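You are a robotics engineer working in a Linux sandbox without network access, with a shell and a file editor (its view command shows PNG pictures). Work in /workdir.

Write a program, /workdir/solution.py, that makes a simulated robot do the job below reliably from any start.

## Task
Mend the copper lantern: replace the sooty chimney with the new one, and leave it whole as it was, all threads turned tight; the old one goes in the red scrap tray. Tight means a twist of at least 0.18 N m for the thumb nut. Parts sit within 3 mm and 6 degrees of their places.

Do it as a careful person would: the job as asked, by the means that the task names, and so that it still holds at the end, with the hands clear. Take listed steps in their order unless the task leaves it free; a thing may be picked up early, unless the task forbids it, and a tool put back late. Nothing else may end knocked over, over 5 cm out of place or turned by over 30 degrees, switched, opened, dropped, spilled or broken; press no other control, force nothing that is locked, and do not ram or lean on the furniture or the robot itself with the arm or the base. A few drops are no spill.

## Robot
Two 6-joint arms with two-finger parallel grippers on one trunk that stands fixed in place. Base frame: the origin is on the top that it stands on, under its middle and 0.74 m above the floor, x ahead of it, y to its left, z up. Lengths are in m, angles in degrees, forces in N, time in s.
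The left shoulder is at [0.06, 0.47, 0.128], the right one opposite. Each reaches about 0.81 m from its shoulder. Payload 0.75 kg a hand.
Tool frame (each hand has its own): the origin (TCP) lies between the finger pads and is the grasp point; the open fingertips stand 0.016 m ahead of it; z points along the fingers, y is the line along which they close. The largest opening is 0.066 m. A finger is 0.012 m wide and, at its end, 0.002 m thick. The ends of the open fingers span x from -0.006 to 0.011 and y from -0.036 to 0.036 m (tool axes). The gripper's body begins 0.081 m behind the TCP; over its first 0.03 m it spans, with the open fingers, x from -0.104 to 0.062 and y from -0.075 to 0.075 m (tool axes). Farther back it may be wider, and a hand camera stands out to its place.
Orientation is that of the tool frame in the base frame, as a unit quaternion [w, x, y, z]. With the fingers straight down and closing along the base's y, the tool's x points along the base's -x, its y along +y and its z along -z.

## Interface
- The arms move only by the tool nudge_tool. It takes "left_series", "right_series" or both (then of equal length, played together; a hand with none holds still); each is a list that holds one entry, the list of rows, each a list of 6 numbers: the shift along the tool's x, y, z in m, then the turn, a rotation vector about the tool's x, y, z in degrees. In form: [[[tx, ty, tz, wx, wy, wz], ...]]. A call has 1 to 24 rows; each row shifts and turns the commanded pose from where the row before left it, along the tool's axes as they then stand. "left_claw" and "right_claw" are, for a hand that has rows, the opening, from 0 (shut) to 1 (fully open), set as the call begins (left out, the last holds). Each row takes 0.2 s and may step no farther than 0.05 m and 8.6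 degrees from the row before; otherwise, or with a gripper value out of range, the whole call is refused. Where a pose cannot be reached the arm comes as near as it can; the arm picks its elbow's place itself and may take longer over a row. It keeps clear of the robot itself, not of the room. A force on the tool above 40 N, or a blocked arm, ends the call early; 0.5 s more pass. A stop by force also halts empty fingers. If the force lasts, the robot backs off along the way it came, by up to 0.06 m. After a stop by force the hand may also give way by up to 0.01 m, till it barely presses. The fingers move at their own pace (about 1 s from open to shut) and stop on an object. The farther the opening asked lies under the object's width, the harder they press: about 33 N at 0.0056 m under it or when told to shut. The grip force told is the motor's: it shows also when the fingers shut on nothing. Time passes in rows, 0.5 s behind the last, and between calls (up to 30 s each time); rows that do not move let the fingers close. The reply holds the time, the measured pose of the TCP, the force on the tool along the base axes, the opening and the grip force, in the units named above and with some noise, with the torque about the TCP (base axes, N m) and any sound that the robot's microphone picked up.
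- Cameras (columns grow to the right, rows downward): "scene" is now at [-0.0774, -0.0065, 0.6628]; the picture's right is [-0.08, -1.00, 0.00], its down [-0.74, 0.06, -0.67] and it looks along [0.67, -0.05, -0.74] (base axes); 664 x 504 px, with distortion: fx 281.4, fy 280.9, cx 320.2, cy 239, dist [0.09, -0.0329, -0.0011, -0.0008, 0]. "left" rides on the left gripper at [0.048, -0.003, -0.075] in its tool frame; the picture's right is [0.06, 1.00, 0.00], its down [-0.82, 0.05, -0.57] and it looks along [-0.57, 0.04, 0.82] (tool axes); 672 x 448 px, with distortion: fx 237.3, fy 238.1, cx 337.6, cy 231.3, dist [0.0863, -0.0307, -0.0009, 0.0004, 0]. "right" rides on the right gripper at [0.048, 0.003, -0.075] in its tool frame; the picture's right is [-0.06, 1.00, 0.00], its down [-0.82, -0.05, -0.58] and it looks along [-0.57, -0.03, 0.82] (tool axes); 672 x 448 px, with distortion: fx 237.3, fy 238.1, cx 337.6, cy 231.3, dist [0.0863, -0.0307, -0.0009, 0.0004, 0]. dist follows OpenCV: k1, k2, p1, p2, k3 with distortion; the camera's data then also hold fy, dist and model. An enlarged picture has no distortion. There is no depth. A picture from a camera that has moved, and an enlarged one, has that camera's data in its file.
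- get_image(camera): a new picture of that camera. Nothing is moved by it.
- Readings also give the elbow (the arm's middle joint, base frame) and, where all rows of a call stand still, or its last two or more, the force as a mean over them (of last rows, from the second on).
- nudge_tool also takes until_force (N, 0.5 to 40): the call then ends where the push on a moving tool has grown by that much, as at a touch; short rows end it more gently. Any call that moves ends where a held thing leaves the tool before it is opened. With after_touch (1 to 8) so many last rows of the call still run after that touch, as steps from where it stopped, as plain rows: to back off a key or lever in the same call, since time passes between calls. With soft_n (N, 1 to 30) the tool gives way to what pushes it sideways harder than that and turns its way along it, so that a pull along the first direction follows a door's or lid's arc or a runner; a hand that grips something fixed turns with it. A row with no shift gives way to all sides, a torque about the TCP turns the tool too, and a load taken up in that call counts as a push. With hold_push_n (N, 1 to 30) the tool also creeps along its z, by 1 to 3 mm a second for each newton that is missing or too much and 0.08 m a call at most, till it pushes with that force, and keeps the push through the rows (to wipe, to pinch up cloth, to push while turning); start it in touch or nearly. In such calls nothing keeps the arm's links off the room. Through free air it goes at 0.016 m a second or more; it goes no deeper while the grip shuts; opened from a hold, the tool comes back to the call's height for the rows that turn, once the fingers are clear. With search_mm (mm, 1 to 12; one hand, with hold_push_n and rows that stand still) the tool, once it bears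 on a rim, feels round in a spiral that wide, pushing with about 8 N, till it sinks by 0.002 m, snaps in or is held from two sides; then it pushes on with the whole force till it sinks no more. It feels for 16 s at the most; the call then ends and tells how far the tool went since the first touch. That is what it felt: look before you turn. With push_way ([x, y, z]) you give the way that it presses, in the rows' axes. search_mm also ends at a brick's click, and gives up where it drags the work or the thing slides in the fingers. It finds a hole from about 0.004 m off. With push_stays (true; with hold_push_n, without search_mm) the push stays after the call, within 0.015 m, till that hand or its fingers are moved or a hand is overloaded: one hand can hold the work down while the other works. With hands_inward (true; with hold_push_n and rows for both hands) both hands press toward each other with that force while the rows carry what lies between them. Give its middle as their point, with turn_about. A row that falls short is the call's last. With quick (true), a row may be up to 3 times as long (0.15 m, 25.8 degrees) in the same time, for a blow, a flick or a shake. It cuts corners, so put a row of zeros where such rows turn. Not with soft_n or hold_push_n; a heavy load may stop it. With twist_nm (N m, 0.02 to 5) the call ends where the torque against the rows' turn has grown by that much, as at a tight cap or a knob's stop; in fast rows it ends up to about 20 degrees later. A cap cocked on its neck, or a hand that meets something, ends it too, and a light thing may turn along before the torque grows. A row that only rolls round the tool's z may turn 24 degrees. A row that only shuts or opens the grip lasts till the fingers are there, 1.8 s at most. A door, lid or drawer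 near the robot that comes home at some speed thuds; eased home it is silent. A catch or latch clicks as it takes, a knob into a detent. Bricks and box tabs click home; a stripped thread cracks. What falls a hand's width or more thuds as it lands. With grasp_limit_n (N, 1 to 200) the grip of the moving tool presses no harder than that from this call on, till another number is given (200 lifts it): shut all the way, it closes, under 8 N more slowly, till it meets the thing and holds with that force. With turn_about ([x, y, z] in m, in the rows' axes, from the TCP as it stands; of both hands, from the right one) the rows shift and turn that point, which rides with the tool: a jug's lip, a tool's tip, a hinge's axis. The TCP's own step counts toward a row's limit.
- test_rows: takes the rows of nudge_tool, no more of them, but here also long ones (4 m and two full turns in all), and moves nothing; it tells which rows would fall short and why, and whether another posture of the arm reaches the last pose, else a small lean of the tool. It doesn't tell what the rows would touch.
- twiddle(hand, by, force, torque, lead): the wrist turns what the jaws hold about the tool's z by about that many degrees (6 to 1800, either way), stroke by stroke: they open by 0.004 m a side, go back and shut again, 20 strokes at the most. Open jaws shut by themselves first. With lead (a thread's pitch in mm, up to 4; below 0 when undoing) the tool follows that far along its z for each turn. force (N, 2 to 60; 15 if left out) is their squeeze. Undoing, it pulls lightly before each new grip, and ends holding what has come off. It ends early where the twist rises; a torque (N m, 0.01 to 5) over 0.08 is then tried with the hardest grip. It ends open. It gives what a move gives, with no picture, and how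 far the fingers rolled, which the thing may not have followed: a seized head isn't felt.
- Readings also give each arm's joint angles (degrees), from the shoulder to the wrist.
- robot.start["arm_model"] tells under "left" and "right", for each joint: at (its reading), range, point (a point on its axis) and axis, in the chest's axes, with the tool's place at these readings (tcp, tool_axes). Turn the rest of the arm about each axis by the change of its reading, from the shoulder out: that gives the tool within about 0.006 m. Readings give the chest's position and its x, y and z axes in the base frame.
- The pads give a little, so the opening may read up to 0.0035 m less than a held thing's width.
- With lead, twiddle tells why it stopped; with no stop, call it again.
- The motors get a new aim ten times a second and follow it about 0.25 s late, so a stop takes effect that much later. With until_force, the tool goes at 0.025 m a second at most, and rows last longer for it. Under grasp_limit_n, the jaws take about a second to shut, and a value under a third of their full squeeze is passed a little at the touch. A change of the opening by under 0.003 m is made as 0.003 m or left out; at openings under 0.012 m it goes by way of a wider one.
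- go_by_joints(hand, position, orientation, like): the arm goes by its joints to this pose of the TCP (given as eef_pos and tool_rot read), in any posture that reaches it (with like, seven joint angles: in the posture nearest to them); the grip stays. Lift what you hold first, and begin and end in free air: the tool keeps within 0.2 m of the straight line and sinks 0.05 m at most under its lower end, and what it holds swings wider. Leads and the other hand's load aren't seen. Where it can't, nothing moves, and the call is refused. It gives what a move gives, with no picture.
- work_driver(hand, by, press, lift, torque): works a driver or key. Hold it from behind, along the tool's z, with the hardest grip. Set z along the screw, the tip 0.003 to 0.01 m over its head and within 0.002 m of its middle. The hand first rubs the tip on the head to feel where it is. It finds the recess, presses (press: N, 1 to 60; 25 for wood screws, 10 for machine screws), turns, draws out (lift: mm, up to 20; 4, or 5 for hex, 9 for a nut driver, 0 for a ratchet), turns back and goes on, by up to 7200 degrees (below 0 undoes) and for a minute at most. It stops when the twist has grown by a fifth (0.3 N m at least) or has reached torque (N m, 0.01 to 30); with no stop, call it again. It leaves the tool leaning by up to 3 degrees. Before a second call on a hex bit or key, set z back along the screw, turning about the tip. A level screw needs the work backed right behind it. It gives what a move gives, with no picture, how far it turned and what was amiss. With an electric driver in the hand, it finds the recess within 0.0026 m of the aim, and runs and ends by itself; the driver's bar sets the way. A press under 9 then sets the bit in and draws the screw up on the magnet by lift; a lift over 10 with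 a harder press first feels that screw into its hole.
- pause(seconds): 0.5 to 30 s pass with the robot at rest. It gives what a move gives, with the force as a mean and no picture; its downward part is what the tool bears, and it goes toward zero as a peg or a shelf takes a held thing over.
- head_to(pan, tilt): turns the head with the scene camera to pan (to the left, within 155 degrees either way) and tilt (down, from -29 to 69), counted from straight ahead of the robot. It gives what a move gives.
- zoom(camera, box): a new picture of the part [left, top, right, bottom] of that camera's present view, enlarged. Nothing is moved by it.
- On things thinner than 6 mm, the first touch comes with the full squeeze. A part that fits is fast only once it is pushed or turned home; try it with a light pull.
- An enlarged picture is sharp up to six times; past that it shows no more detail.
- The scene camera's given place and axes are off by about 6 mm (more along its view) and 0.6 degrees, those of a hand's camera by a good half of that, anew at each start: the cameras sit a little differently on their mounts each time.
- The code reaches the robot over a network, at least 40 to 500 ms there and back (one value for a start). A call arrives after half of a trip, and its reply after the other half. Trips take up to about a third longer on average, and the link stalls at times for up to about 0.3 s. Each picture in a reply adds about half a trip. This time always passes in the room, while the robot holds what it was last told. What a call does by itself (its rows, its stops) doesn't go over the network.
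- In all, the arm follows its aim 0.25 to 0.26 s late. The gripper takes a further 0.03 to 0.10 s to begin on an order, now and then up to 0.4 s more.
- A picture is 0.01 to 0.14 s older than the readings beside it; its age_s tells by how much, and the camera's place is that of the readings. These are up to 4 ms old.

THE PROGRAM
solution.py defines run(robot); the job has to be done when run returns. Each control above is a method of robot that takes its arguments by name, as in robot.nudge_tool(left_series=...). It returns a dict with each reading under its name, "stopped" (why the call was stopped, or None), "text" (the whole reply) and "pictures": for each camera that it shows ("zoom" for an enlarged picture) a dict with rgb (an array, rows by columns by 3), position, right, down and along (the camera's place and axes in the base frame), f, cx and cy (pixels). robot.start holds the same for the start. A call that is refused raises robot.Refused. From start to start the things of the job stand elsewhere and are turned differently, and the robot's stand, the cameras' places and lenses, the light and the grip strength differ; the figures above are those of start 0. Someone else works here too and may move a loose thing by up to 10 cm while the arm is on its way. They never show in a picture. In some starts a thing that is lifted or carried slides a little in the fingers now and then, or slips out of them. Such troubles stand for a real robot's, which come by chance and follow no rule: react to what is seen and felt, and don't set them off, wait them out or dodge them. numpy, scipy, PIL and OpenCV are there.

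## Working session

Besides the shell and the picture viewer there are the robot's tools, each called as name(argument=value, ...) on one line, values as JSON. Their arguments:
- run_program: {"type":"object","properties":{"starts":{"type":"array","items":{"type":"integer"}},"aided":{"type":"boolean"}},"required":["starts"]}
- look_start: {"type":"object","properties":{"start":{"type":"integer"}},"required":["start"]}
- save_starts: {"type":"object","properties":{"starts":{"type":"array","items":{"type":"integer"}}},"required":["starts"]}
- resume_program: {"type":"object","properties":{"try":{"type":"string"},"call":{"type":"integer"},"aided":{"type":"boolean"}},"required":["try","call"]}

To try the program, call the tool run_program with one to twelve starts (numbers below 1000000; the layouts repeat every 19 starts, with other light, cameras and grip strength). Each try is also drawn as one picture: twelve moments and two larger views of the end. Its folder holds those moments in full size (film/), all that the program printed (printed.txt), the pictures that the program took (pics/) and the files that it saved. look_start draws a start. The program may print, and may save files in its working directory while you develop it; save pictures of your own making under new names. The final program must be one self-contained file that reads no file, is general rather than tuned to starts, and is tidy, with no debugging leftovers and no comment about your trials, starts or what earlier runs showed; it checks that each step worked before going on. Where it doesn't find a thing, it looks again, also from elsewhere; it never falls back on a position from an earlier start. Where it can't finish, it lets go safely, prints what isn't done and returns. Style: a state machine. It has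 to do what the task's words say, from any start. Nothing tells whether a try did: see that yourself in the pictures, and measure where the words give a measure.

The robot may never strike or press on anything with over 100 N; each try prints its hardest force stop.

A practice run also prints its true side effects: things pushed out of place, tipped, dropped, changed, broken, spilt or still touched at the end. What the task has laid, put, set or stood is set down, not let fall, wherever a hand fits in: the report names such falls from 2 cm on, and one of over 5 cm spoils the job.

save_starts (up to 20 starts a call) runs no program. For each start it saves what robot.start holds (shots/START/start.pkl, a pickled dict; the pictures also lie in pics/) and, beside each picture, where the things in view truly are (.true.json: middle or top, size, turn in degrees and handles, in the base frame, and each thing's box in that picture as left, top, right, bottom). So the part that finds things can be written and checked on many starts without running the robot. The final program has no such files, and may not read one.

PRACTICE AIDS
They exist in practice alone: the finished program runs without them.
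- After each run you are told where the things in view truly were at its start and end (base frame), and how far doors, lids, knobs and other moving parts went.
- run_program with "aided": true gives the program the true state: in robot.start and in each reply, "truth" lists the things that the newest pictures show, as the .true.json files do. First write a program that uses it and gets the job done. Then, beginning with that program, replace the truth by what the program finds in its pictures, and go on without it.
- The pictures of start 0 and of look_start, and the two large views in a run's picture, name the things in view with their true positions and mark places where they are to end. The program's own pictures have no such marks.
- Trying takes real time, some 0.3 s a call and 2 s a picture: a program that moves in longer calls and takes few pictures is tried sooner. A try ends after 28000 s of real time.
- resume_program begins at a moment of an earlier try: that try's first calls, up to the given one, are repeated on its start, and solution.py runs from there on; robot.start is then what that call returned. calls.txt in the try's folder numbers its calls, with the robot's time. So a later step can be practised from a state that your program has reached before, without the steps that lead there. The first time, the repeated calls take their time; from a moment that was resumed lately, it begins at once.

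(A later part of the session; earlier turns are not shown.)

run_program(starts=[214,215,216,217,218,219,220,221,222,223,224,225], aided=false)

```text
start 214: the program ran to its end; ended at 1598 s after 1042 calls; force stops 0; side effects: none; picture: runs/059_start214/film.png
truly, at the start (base frame, m): new chimney middle [0.332, 0.092, 0.046], turned 45.0 degrees; ribbed amber globe middle [0.255, -0.071, 0.093], turned 45.0 degrees; copper cowl middle [0.255, -0.071, 0.152], turned 45.0 degrees; brass yoke middle [0.255, -0.071, 0.189], turned 45.0 degrees; thumb nut middle [0.219, -0.106, 0.184], turned 45.0 degrees; thumb nut middle [0.29, -0.035, 0.184], turned 45.0 degrees; sooty chimney middle [0.255, -0.071, 0.084], turned 45.0 degrees; scrap top [0.392, 0.013, 0.014], turned -123.0 degrees; lantern foot middle [0.255, -0.071, 0.1], turned 45.0 degrees; red scrap tray middle [0.392, 0.013, 0.023], turned -123.0 degrees; lantern leaflet middle [0.277, 0.356, 0.133], turned 39.0 degrees; grey work board middle [0.283, -0.099, 0.005], turned 45.0 degrees
truly, at the end (base frame, m): new chimney middle [0.254, -0.071, 0.084], turned 69.0 degrees; ribbed amber globe middle [0.254, -0.07, 0.093], turned 37.0 degrees; copper cowl middle [0.254, -0.07, 0.152], turned 43.0 degrees; brass yoke middle [0.254, -0.07, 0.189], turned 44.0 degrees; thumb nut middle [0.218, -0.106, 0.185], turned 176.0 degrees; thumb nut middle [0.29, -0.036, 0.184], turned 68.0 degrees; sooty chimney middle [0.37, 0.0, 0.05], turned 27.0 degrees; scrap top [0.392, 0.013, 0.014], turned -124.0 degrees; lantern leaflet middle [0.277, 0.356, 0.133], turned 39.0 degrees
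SET_ASIDE: stopped in row 4 (right hand): the held thing left the tool; the commanded pose is now the measured one
SET_ASIDE: stopped in row 6 (right hand): the held thing left the tool; the commanded pose is now the measured one
The lantern is mended.

start 215: the program ran to its end; ended at 1647 s after 1079 calls; force stops 0; side effects: none; picture: runs/059_start215/film.png
truly, at the start (base frame, m): new chimney middle [0.39, 0.066, 0.046], turned 75.0 degrees; ribbed amber globe middle [0.255, -0.071, 0.093], turned 45.0 degrees; copper cowl middle [0.255, -0.071, 0.152], turned 45.0 degrees; brass yoke middle [0.255, -0.071, 0.189], turned 45.0 degrees; thumb nut middle [0.219, -0.106, 0.184], turned 45.0 degrees; thumb nut middle [0.29, -0.035, 0.184], turned 45.0 degrees; sooty chimney middle [0.255, -0.071, 0.084], turned 45.0 degrees; scrap top [0.481, 0.014, 0.014], turned 45.0 degrees; lantern leaflet middle [0.279, 0.372, 0.133], turned 57.0 degrees
truly, at the end (base frame, m): new chimney middle [0.254, -0.072, 0.084], turned 76.0 degrees; ribbed amber globe middle [0.255, -0.072, 0.093], turned 46.0 degrees; copper cowl middle [0.254, -0.073, 0.152], turned 45.0 degrees; brass yoke middle [0.254, -0.072, 0.189], turned 44.0 degrees; thumb nut middle [0.218, -0.107, 0.185], turned -16.0 degrees; thumb nut middle [0.29, -0.037, 0.184], turned 68.0 degrees; sooty chimney middle [0.465, -0.005, 0.05], turned -52.0 degrees; scrap top [0.481, 0.014, 0.014], turned 45.0 degrees; lantern leaflet middle [0.279, 0.372, 0.133], turned 57.0 degrees
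PUT_ON: the thumb nut is not where it was
The lantern is mended.

start 216: the program ran to its end; ended at 1584 s after 1012 calls; force stops 0; side effects: none; picture: runs/059_start216/film.png
truly, at the start (base frame, m): new chimney middle [0.311, 0.081, 0.046], turned -114.0 degrees; ribbed amber globe middle [0.255, -0.071, 0.093], turned 45.0 degrees; copper cowl middle [0.255, -0.071, 0.152], turned 45.0 degrees; brass yoke middle [0.255, -0.071, 0.189], turned 45.0 degrees; thumb nut middle [0.219, -0.106, 0.184], turned 45.0 degrees; thumb nut middle [0.29, -0.035, 0.184], turned 45.0 degrees; sooty chimney middle [0.255, -0.071, 0.084], turned 45.0 degrees; scrap top [0.406, -0.004, 0.014], turned 59.0 degrees; lantern foot middle [0.255, -0.071, 0.1], turned 45.0 degrees; grey work board middle [0.283, -0.099, 0.005], turned 45.0 degrees; red scrap tray middle [0.406, -0.004, 0.023], turned 59.0 degrees; lantern leaflet middle [0.297, 0.351, 0.133], turned 46.0 degrees
truly, at the end (base frame, m): new chimney middle [0.255, -0.072, 0.084], turned -127.0 degrees; ribbed amber globe middle [0.255, -0.072, 0.093], turned 38.0 degrees; copper cowl middle [0.255, -0.072, 0.152], turned 44.0 degrees; brass yoke middle [0.255, -0.071, 0.189], turned 44.0 degrees; thumb nut middle [0.219, -0.106, 0.185], turned -14.0 degrees; thumb nut middle [0.291, -0.037, 0.184], turned 47.0 degrees; sooty chimney middle [0.388, -0.018, 0.05], turned -72.0 degrees; scrap top [0.406, -0.004, 0.014], turned 59.0 degrees; lantern leaflet middle [0.297, 0.351, 0.133], turned 46.0 degrees
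The lantern is mended.

start 217: the program ran to its end; ended at 1550 s after 1143 calls; force stops 0; side effects: none; picture: runs/059_start217/film.png
truly, at the start (base frame, m): new chimney middle [0.18, -0.062, 0.046], turned -47.0 degrees; ribbed amber globe middle [0.29, -0.035, 0.093], turned 45.0 degrees; copper cowl middle [0.29, -0.035, 0.152], turned 45.0 degrees; brass yoke middle [0.29, -0.035, 0.189], turned 45.0 degrees; thumb nut middle [0.255, -0.071, 0.184], turned 45.0 degrees; thumb nut middle [0.325, 0.0, 0.184], turned 45.0 degrees; sooty chimney middle [0.29, -0.035, 0.084], turned 45.0 degrees; scrap top [0.413, 0.151, 0.014], turned 127.0 degrees; lantern foot middle [0.29, -0.035, 0.1], turned 45.0 degrees; grey work board middle [0.318, -0.064, 0.005], turned 45.0 degrees; red scrap tray middle [0.413, 0.151, 0.023], turned 127.0 degrees; lantern leaflet middle [0.363, 0.399, 0.133], turned 44.0 degrees
truly, at the end (base frame, m): new chimney middle [0.288, -0.037, 0.084], turned -179.0 degrees; ribbed amber globe middle [0.287, -0.036, 0.093], turned 47.0 degrees; copper cowl middle [0.287, -0.035, 0.152], turned 44.0 degrees; brass yoke middle [0.287, -0.037, 0.189], turned 44.0 degrees; thumb nut middle [0.324, -0.002, 0.185], turned 150.0 degrees; thumb nut middle [0.252, -0.071, 0.184], turned -117.0 degrees; sooty chimney middle [0.417, 0.137, 0.05], turned 42.0 degrees; scrap top [0.413, 0.151, 0.014], turned 127.0 degrees; lantern leaflet middle [0.363, 0.399, 0.133], turned 44.0 degrees
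SET_ASIDE: stopped in row 4 (right hand): the held thing left the tool; the commanded pose is now the measured one
PUT_ON: there is no good way to set the yoke aside
The lantern is mended.

start 218: the program ran to its end; ended at 1325 s after 969 calls; force stops 0; side effects: none; picture: runs/059_start218/film.png
truly, at the start (base frame, m): new chimney middle [0.138, -0.12, 0.046], turned -105.0 degrees; ribbed amber globe middle [0.255, -0.071, 0.093], turned 45.0 degrees; copper cowl middle [0.255, -0.071, 0.152], turned 45.0 degrees; brass yoke middle [0.255, -0.071, 0.189], turned 45.0 degrees; thumb nut middle [0.219, -0.106, 0.184], turned 45.0 degrees; thumb nut middle [0.29, -0.035, 0.184], turned 45.0 degrees; sooty chimney middle [0.255, -0.071, 0.084], turned 45.0 degrees; scrap top [0.359, 0.136, 0.014], turned 8.0 degrees; red scrap tray middle [0.359, 0.136, 0.023], turned 8.0 degrees; lantern foot middle [0.255, -0.071, 0.1], turned 45.0 degrees; grey work board middle [0.283, -0.099, 0.005], turned 45.0 degrees; lantern leaflet middle [0.28, 0.396, 0.133], turned 46.0 degrees
truly, at the end (base frame, m): new chimney middle [0.255, -0.071, 0.084], turned 175.0 degrees; ribbed amber globe middle [0.255, -0.071, 0.093], turned 51.0 degrees; copper cowl middle [0.255, -0.071, 0.152], turned 52.0 degrees; brass yoke middle [0.254, -0.072, 0.189], turned 44.0 degrees; thumb nut middle [0.219, -0.106, 0.184], turned -133.0 degrees; thumb nut middle [0.291, -0.037, 0.185], turned 170.0 degrees; sooty chimney middle [0.332, 0.123, 0.05], turned 32.0 degrees; scrap top [0.359, 0.136, 0.014], turned 8.0 degrees; lantern leaflet middle [0.28, 0.396, 0.133], turned 46.0 degrees
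PUT_ON: stopped in row 7 (right hand): the held thing left the tool; the commanded pose is now the measured one
The lantern is mended.

start 219: the program ran to its end; ended at 1419 s after 1057 calls; force stops 0; side effects: none; picture: runs/059_start219/film.png
truly, at the start (base frame, m): new chimney middle [0.416, 0.104, 0.046], turned 59.0 degrees; ribbed amber globe middle [0.255, -0.071, 0.093], turned 45.0 degrees; copper cowl middle [0.255, -0.071, 0.152], turned 45.0 degrees; brass yoke middle [0.255, -0.071, 0.189], turned 45.0 degrees; thumb nut middle [0.219, -0.106, 0.184], turned 45.0 degrees; thumb nut middle [0.29, -0.035, 0.184], turned 45.0 degrees; sooty chimney middle [0.255, -0.071, 0.084], turned 45.0 degrees; scrap top [0.481, 0.014, 0.014], turned 45.0 degrees; lantern foot middle [0.255, -0.071, 0.1], turned 45.0 degrees; grey work board middle [0.283, -0.099, 0.005], turned 45.0 degrees; lantern leaflet middle [0.316, 0.376, 0.133], turned 36.0 degrees; red scrap tray middle [0.481, 0.014, 0.023], turned 45.0 degrees
truly, at the end (base frame, m): new chimney middle [0.255, -0.073, 0.084], turned 118.0 degrees; ribbed amber globe middle [0.255, -0.072, 0.093], turned 41.0 degrees; copper cowl middle [0.255, -0.072, 0.152], turned 42.0 degrees; brass yoke middle [0.254, -0.073, 0.189], turned 43.0 degrees; thumb nut middle [0.218, -0.107, 0.185], turned -9.0 degrees; thumb nut middle [0.291, -0.038, 0.184], turned 68.0 degrees; sooty chimney middle [0.471, -0.006, 0.05], turned -55.0 degrees; scrap top [0.481, 0.014, 0.014], turned 45.0 degrees; lantern leaflet middle [0.316, 0.376, 0.133], turned 36.0 degrees
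The lantern is mended.

start 220: the program ran to its end; ended at 1254 s after 993 calls; force stops 0; side effects: none; picture: runs/059_start220/film.png
truly, at the start (base frame, m): new chimney middle [0.348, 0.106, 0.046], turned -179.0 degrees; ribbed amber globe middle [0.255, -0.071, 0.093], turned 45.0 degrees; copper cowl middle [0.255, -0.071, 0.152], turned 45.0 degrees; brass yoke middle [0.255, -0.071, 0.189], turned 45.0 degrees; thumb nut middle [0.219, -0.106, 0.184], turned 45.0 degrees; thumb nut middle [0.29, -0.035, 0.184], turned 45.0 degrees; sooty chimney middle [0.255, -0.071, 0.084], turned 45.0 degrees; scrap top [0.481, 0.014, 0.014], turned 45.0 degrees; lantern foot middle [0.255, -0.071, 0.1], turned 45.0 degrees; lantern leaflet middle [0.268, 0.362, 0.133], turned 50.0 degrees; grey work board middle [0.283, -0.099, 0.005], turned 45.0 degrees; red scrap tray middle [0.481, 0.014, 0.023], turned 45.0 degrees
truly, at the end (base frame, m): new chimney middle [0.257, -0.075, 0.084], turned -163.0 degrees; ribbed amber globe middle [0.257, -0.075, 0.093], turned 40.0 degrees; copper cowl middle [0.256, -0.074, 0.152], turned 38.0 degrees; brass yoke middle [0.257, -0.076, 0.189], turned 41.0 degrees; thumb nut middle [0.219, -0.108, 0.184], turned -119.0 degrees; thumb nut middle [0.295, -0.042, 0.185], turned 162.0 degrees; sooty chimney middle [0.473, -0.007, 0.05], turned 11.0 degrees; scrap top [0.481, 0.014, 0.014], turned 45.0 degrees; lantern leaflet middle [0.268, 0.362, 0.133], turned 50.0 degrees
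The lantern is mended.

start 221: the program ran to its end; ended at 1556 s after 1024 calls; force stops 0; side effects: none; picture: runs/059_start221/film.png
truly, at the start (base frame, m): new chimney middle [0.418, 0.097, 0.046], turned -168.0 degrees; ribbed amber globe middle [0.325, 0.0, 0.093], turned 45.0 degrees; copper cowl middle [0.325, 0.0, 0.152], turned 45.0 degrees; brass yoke middle [0.325, 0.0, 0.189], turned 45.0 degrees; thumb nut middle [0.29, -0.035, 0.184], turned 45.0 degrees; thumb nut middle [0.361, 0.035, 0.184], turned 45.0 degrees; sooty chimney middle [0.325, 0.0, 0.084], turned 45.0 degrees; scrap top [0.552, 0.085, 0.014], turned 45.0 degrees; lantern foot middle [0.325, 0.0, 0.1], turned 45.0 degrees; grey work board middle [0.354, -0.028, 0.005], turned 45.0 degrees; lantern leaflet middle [0.367, 0.416, 0.133], turned 48.0 degrees; red scrap tray middle [0.552, 0.085, 0.023], turned 45.0 degrees
truly, at the end (base frame, m): new chimney middle [0.325, -0.004, 0.084], turned 178.0 degrees; ribbed amber globe middle [0.326, -0.002, 0.093], turned 42.0 degrees; copper cowl middle [0.326, -0.002, 0.152], turned 34.0 degrees; brass yoke middle [0.325, -0.003, 0.189], turned 42.0 degrees; thumb nut middle [0.288, -0.037, 0.185], turned -15.0 degrees; thumb nut middle [0.362, 0.03, 0.184], turned 39.0 degrees; sooty chimney middle [0.543, 0.065, 0.05], turned 57.0 degrees; scrap top [0.551, 0.085, 0.014], turned 45.0 degrees; lantern leaflet middle [0.367, 0.416, 0.133], turned 48.0 degrees
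The lantern is mended.

start 222: the program ran to its end; ended at 1520 s after 1011 calls; force stops 0; side effects: none; picture: runs/059_start222/film.png
truly, at the start (base frame, m): new chimney middle [0.266, 0.103, 0.046], turned -159.0 degrees; ribbed amber globe middle [0.255, -0.071, 0.093], turned 45.0 degrees; copper cowl middle [0.255, -0.071, 0.152], turned 45.0 degrees; brass yoke middle [0.255, -0.071, 0.189], turned 45.0 degrees; thumb nut middle [0.219, -0.106, 0.184], turned 45.0 degrees; thumb nut middle [0.29, -0.035, 0.184], turned 45.0 degrees; sooty chimney middle [0.255, -0.071, 0.084], turned 45.0 degrees; scrap top [0.417, 0.011, 0.014], turned 114.0 degrees; lantern leaflet middle [0.289, 0.391, 0.133], turned 51.0 degrees
truly, at the end (base frame, m): new chimney middle [0.255, -0.071, 0.084], turned -153.0 degrees; ribbed amber globe middle [0.255, -0.07, 0.093], turned 47.0 degrees; copper cowl middle [0.256, -0.07, 0.152], turned 45.0 degrees; brass yoke middle [0.255, -0.07, 0.189], turned 44.0 degrees; thumb nut middle [0.219, -0.105, 0.185], turned -21.0 degrees; thumb nut middle [0.291, -0.036, 0.184], turned 61.0 degrees; sooty chimney middle [0.421, -0.014, 0.05], turned 24.0 degrees; scrap top [0.417, 0.012, 0.014], turned 114.0 degrees; lantern leaflet middle [0.289, 0.391, 0.133], turned 51.0 degrees
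The lantern is mended.

start 223: the simulator could not run this start; take another

start 224: the program ran to its end; ended at 1364 s after 1007 calls; force stops 0; side effects: none; picture: runs/059_start224/film.png
truly, at the start (base frame, m): new chimney middle [0.375, 0.093, 0.046], turned 40.0 degrees; ribbed amber globe middle [0.255, -0.071, 0.093], turned 45.0 degrees; copper cowl middle [0.255, -0.071, 0.152], turned 45.0 degrees; brass yoke middle [0.255, -0.071, 0.189], turned 45.0 degrees; thumb nut middle [0.219, -0.106, 0.184], turned 45.0 degrees; thumb nut middle [0.29, -0.035, 0.184], turned 45.0 degrees; sooty chimney middle [0.255, -0.071, 0.084], turned 45.0 degrees; scrap top [0.481, 0.014, 0.014], turned 45.0 degrees; lantern leaflet middle [0.264, 0.393, 0.133], turned 57.0 degrees
truly, at the end (base frame, m): new chimney middle [0.254, -0.073, 0.084], turned 46.0 degrees; ribbed amber globe middle [0.254, -0.072, 0.093], turned 47.0 degrees; copper cowl middle [0.255, -0.072, 0.152], turned 43.0 degrees; brass yoke middle [0.254, -0.072, 0.189], turned 43.0 degrees; thumb nut middle [0.29, -0.039, 0.184], turned 42.0 degrees; thumb nut middle [0.218, -0.107, 0.185], turned -13.0 degrees; sooty chimney middle [0.473, -0.01, 0.05], turned -58.0 degrees; scrap top [0.481, 0.014, 0.014], turned 45.0 degrees; lantern leaflet middle [0.264, 0.393, 0.133], turned 57.0 degrees
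PUT_ON: stopped in row 5 (right hand): the held thing left the tool; the commanded pose is now the measured one
The lantern is mended.

start 225: the program ran to its end; ended at 1362 s after 956 calls; force stops 0; side effects: none; picture: runs/059_start225/film.png
truly, at the start (base frame, m): new chimney middle [0.4, 0.077, 0.046], turned 149.0 degrees; ribbed amber globe middle [0.255, -0.071, 0.093], turned 45.0 degrees; copper cowl middle [0.255, -0.071, 0.152], turned 45.0 degrees; brass yoke middle [0.255, -0.071, 0.189], turned 45.0 degrees; thumb nut middle [0.219, -0.106, 0.184], turned 45.0 degrees; thumb nut middle [0.29, -0.035, 0.184], turned 45.0 degrees; sooty chimney middle [0.255, -0.071, 0.084], turned 45.0 degrees; scrap top [0.481, 0.014, 0.014], turned 45.0 degrees; lantern leaflet middle [0.307, 0.405, 0.133], turned 45.0 degrees
truly, at the end (base frame, m): new chimney middle [0.254, -0.072, 0.084], turned -172.0 degrees; ribbed amber globe middle [0.255, -0.071, 0.093], turned 44.0 degrees; copper cowl middle [0.255, -0.071, 0.152], turned 50.0 degrees; brass yoke middle [0.255, -0.073, 0.189], turned 44.0 degrees; thumb nut middle [0.219, -0.107, 0.184], turned -137.0 degrees; thumb nut middle [0.291, -0.037, 0.185], turned 156.0 degrees; sooty chimney middle [0.471, -0.008, 0.05], turned -52.0 degrees; scrap top [0.481, 0.014, 0.014], turned 45.0 degrees; lantern leaflet middle [0.307, 0.405, 0.133], turned 45.0 degrees
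PUT_ON: stopped in row 3 (right hand): the held thing left the tool; the commanded pose is now the measured one
The lantern is mended.
```

```bash
cd /workdir && cmp solution.py built_058.py && echo same && wc -l solution.py && python -m py_compile solution.py && ls runs | tail -16 && grep -nE "open\(|pickle|np\.load|imread|imwrite|truth" solution.py | head
```

```text
same
2169 solution.py
057_start209
057_start210
057_start211
058_start212
058_start213
059_start214
059_start215
059_start216
059_start217
059_start218
059_start219
059_start220
059_start221
059_start222
059_start224
059_start225
```

```bash
cd /workdir && for d in runs/058_* runs/059_*; do echo "== $d"; ls $d | tr '\n' ' '; echo; cat $d/printed.txt | tail -12; done
```

```text
== runs/058_start212
calls.txt film film.png pics printed.txt solution.py 
The lantern is mended.
== runs/058_start213
calls.txt film film.png pics printed.txt solution.py 
The lantern is mended.
== runs/059_start214
calls.txt film film.png pics printed.txt solution.py 
SET_ASIDE: stopped in row 4 (right hand): the held thing left the tool; the commanded pose is now the measured one
SET_ASIDE: stopped in row 6 (right hand): the held thing left the tool; the commanded pose is now the measured one
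The lantern is mended.
== runs/059_start215
calls.txt film film.png pics printed.txt solution.py 
PUT_ON: the thumb nut is not where it was
The lantern is mended.
== runs/059_start216
calls.txt film film.png pics printed.txt solution.py 
The lantern is mended.
== runs/059_start217
calls.txt film film.png pics printed.txt solution.py 
SET_ASIDE: stopped in row 4 (right hand): the held thing left the tool; the commanded pose is now the measured one
PUT_ON: there is no good way to set the yoke aside
The lantern is mended.
== runs/059_start218
calls.txt film film.png pics printed.txt solution.py 
PUT_ON: stopped in row 7 (right hand): the held thing left the tool; the commanded pose is now the measured one
The lantern is mended.
== runs/059_start219
calls.txt film film.png pics printed.txt solution.py 
The lantern is mended.
== runs/059_start220
calls.txt film film.png pics printed.txt solution.py 
The lantern is mended.
== runs/059_start221
calls.txt film film.png pics printed.txt solution.py 
The lantern is mended.
== runs/059_start222
calls.txt film film.png pics printed.txt solution.py 
The lantern is mended.
== runs/059_start224
calls.txt film film.png pics printed.txt solution.py 
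PUT_ON: stopped in row 5 (right hand): the held thing left the tool; the commanded pose is now the measured one
The lantern is mended.
== runs/059_start225
calls.txt film film.png pics printed.txt solution.py 
PUT_ON: stopped in row 3 (right hand): the held thing left the tool; the commanded pose is now the measured one
The lantern is mended.
```

View /workdir/runs/059_start217/film.png

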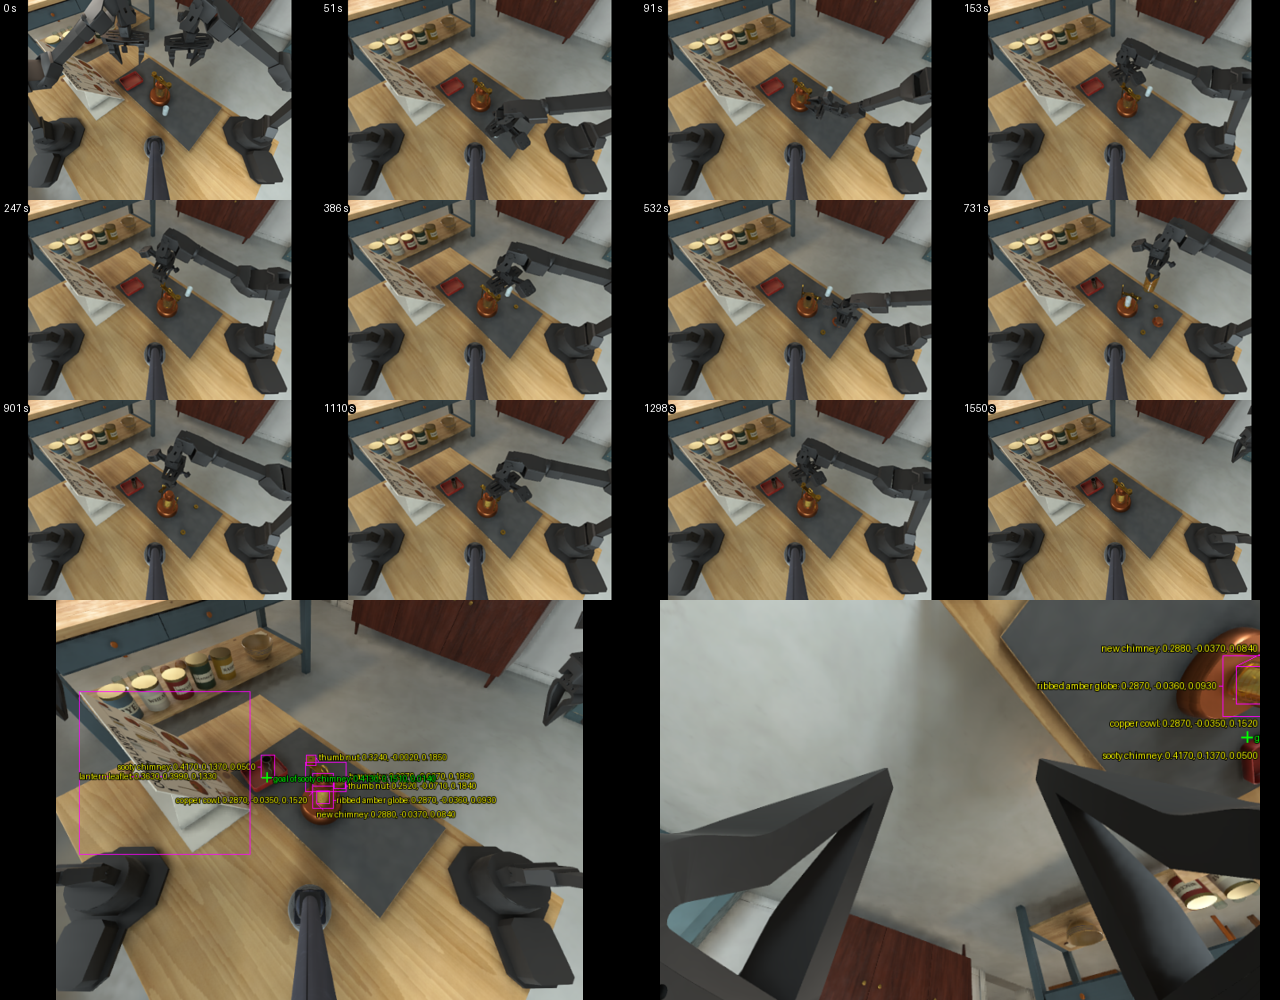

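View /workdir/runs/059_start214/film.png

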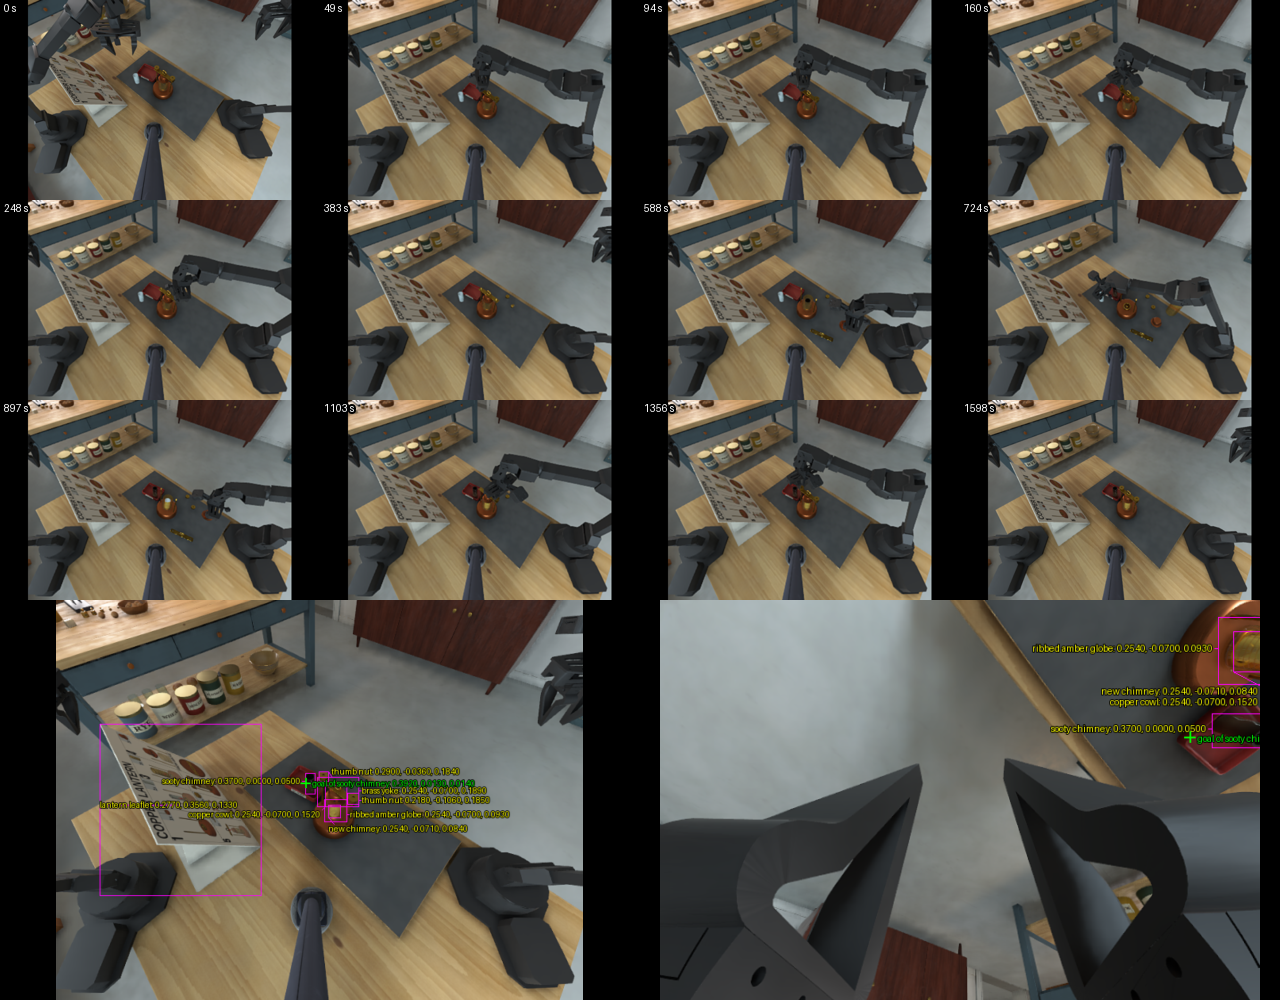

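```bash
cd /workdir && sed -n 1,60p solution.py; grep -nE "#" solution.py | grep -iE "start [0-9]|run [0-9]|trial|earlier|debug|TODO" | head
```

```text
"""Mends the copper lantern: takes it apart, scraps the sooty chimney, fits the new one and builds it up again."""
from collections import Counter
from enum import Enum, auto
from functools import lru_cache
from itertools import product

import cv2
import numpy as np
from scipy.sparse.csgraph import dijkstra
from scipy.spatial import ConvexHull, cKDTree
from scipy.spatial.transform import Rotation

MM = 0.001
DEG = np.pi / 180
UP = np.array([0.0, 0.0, 1.0])
FLAT = np.array([1.0, 1.0, 0.0])


# ----------------------------------------------------------------------------
# Poses (4 x 4 matrices; m and radians)
# ----------------------------------------------------------------------------

def rot(vector):
    return cv2.Rodrigues(np.array(vector, float))[0]


def rotvec(matrix):
    return Rotation.from_matrix(matrix[:3, :3]).as_rotvec()


def pose(place=(0, 0, 0), axes=None):
    T = np.eye(4)
    T[:3, 3] = place
    if axes is not None:
        T[:3, :3] = axes[:3, :3]
    return T


def inv(T):
    return pose(-T[:3, :3].T @ T[:3, 3], T[:3, :3].T)


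def apply(T, points):
    return np.asarray(points, float) @ T[:3, :3].T + T[:3, 3]


def shifted(T, by):
    return pose(T[:3, 3] + by, T)


def norm(vector):
    return float(np.linalg.norm(vector))


def unit(vectors):
    return vectors / np.maximum(np.linalg.norm(vectors, axis=-1, keepdims=True), 1e-12)


def wrap(angle, period=2 * np.pi):
    return (angle + period / 2) % period - period / 2
```

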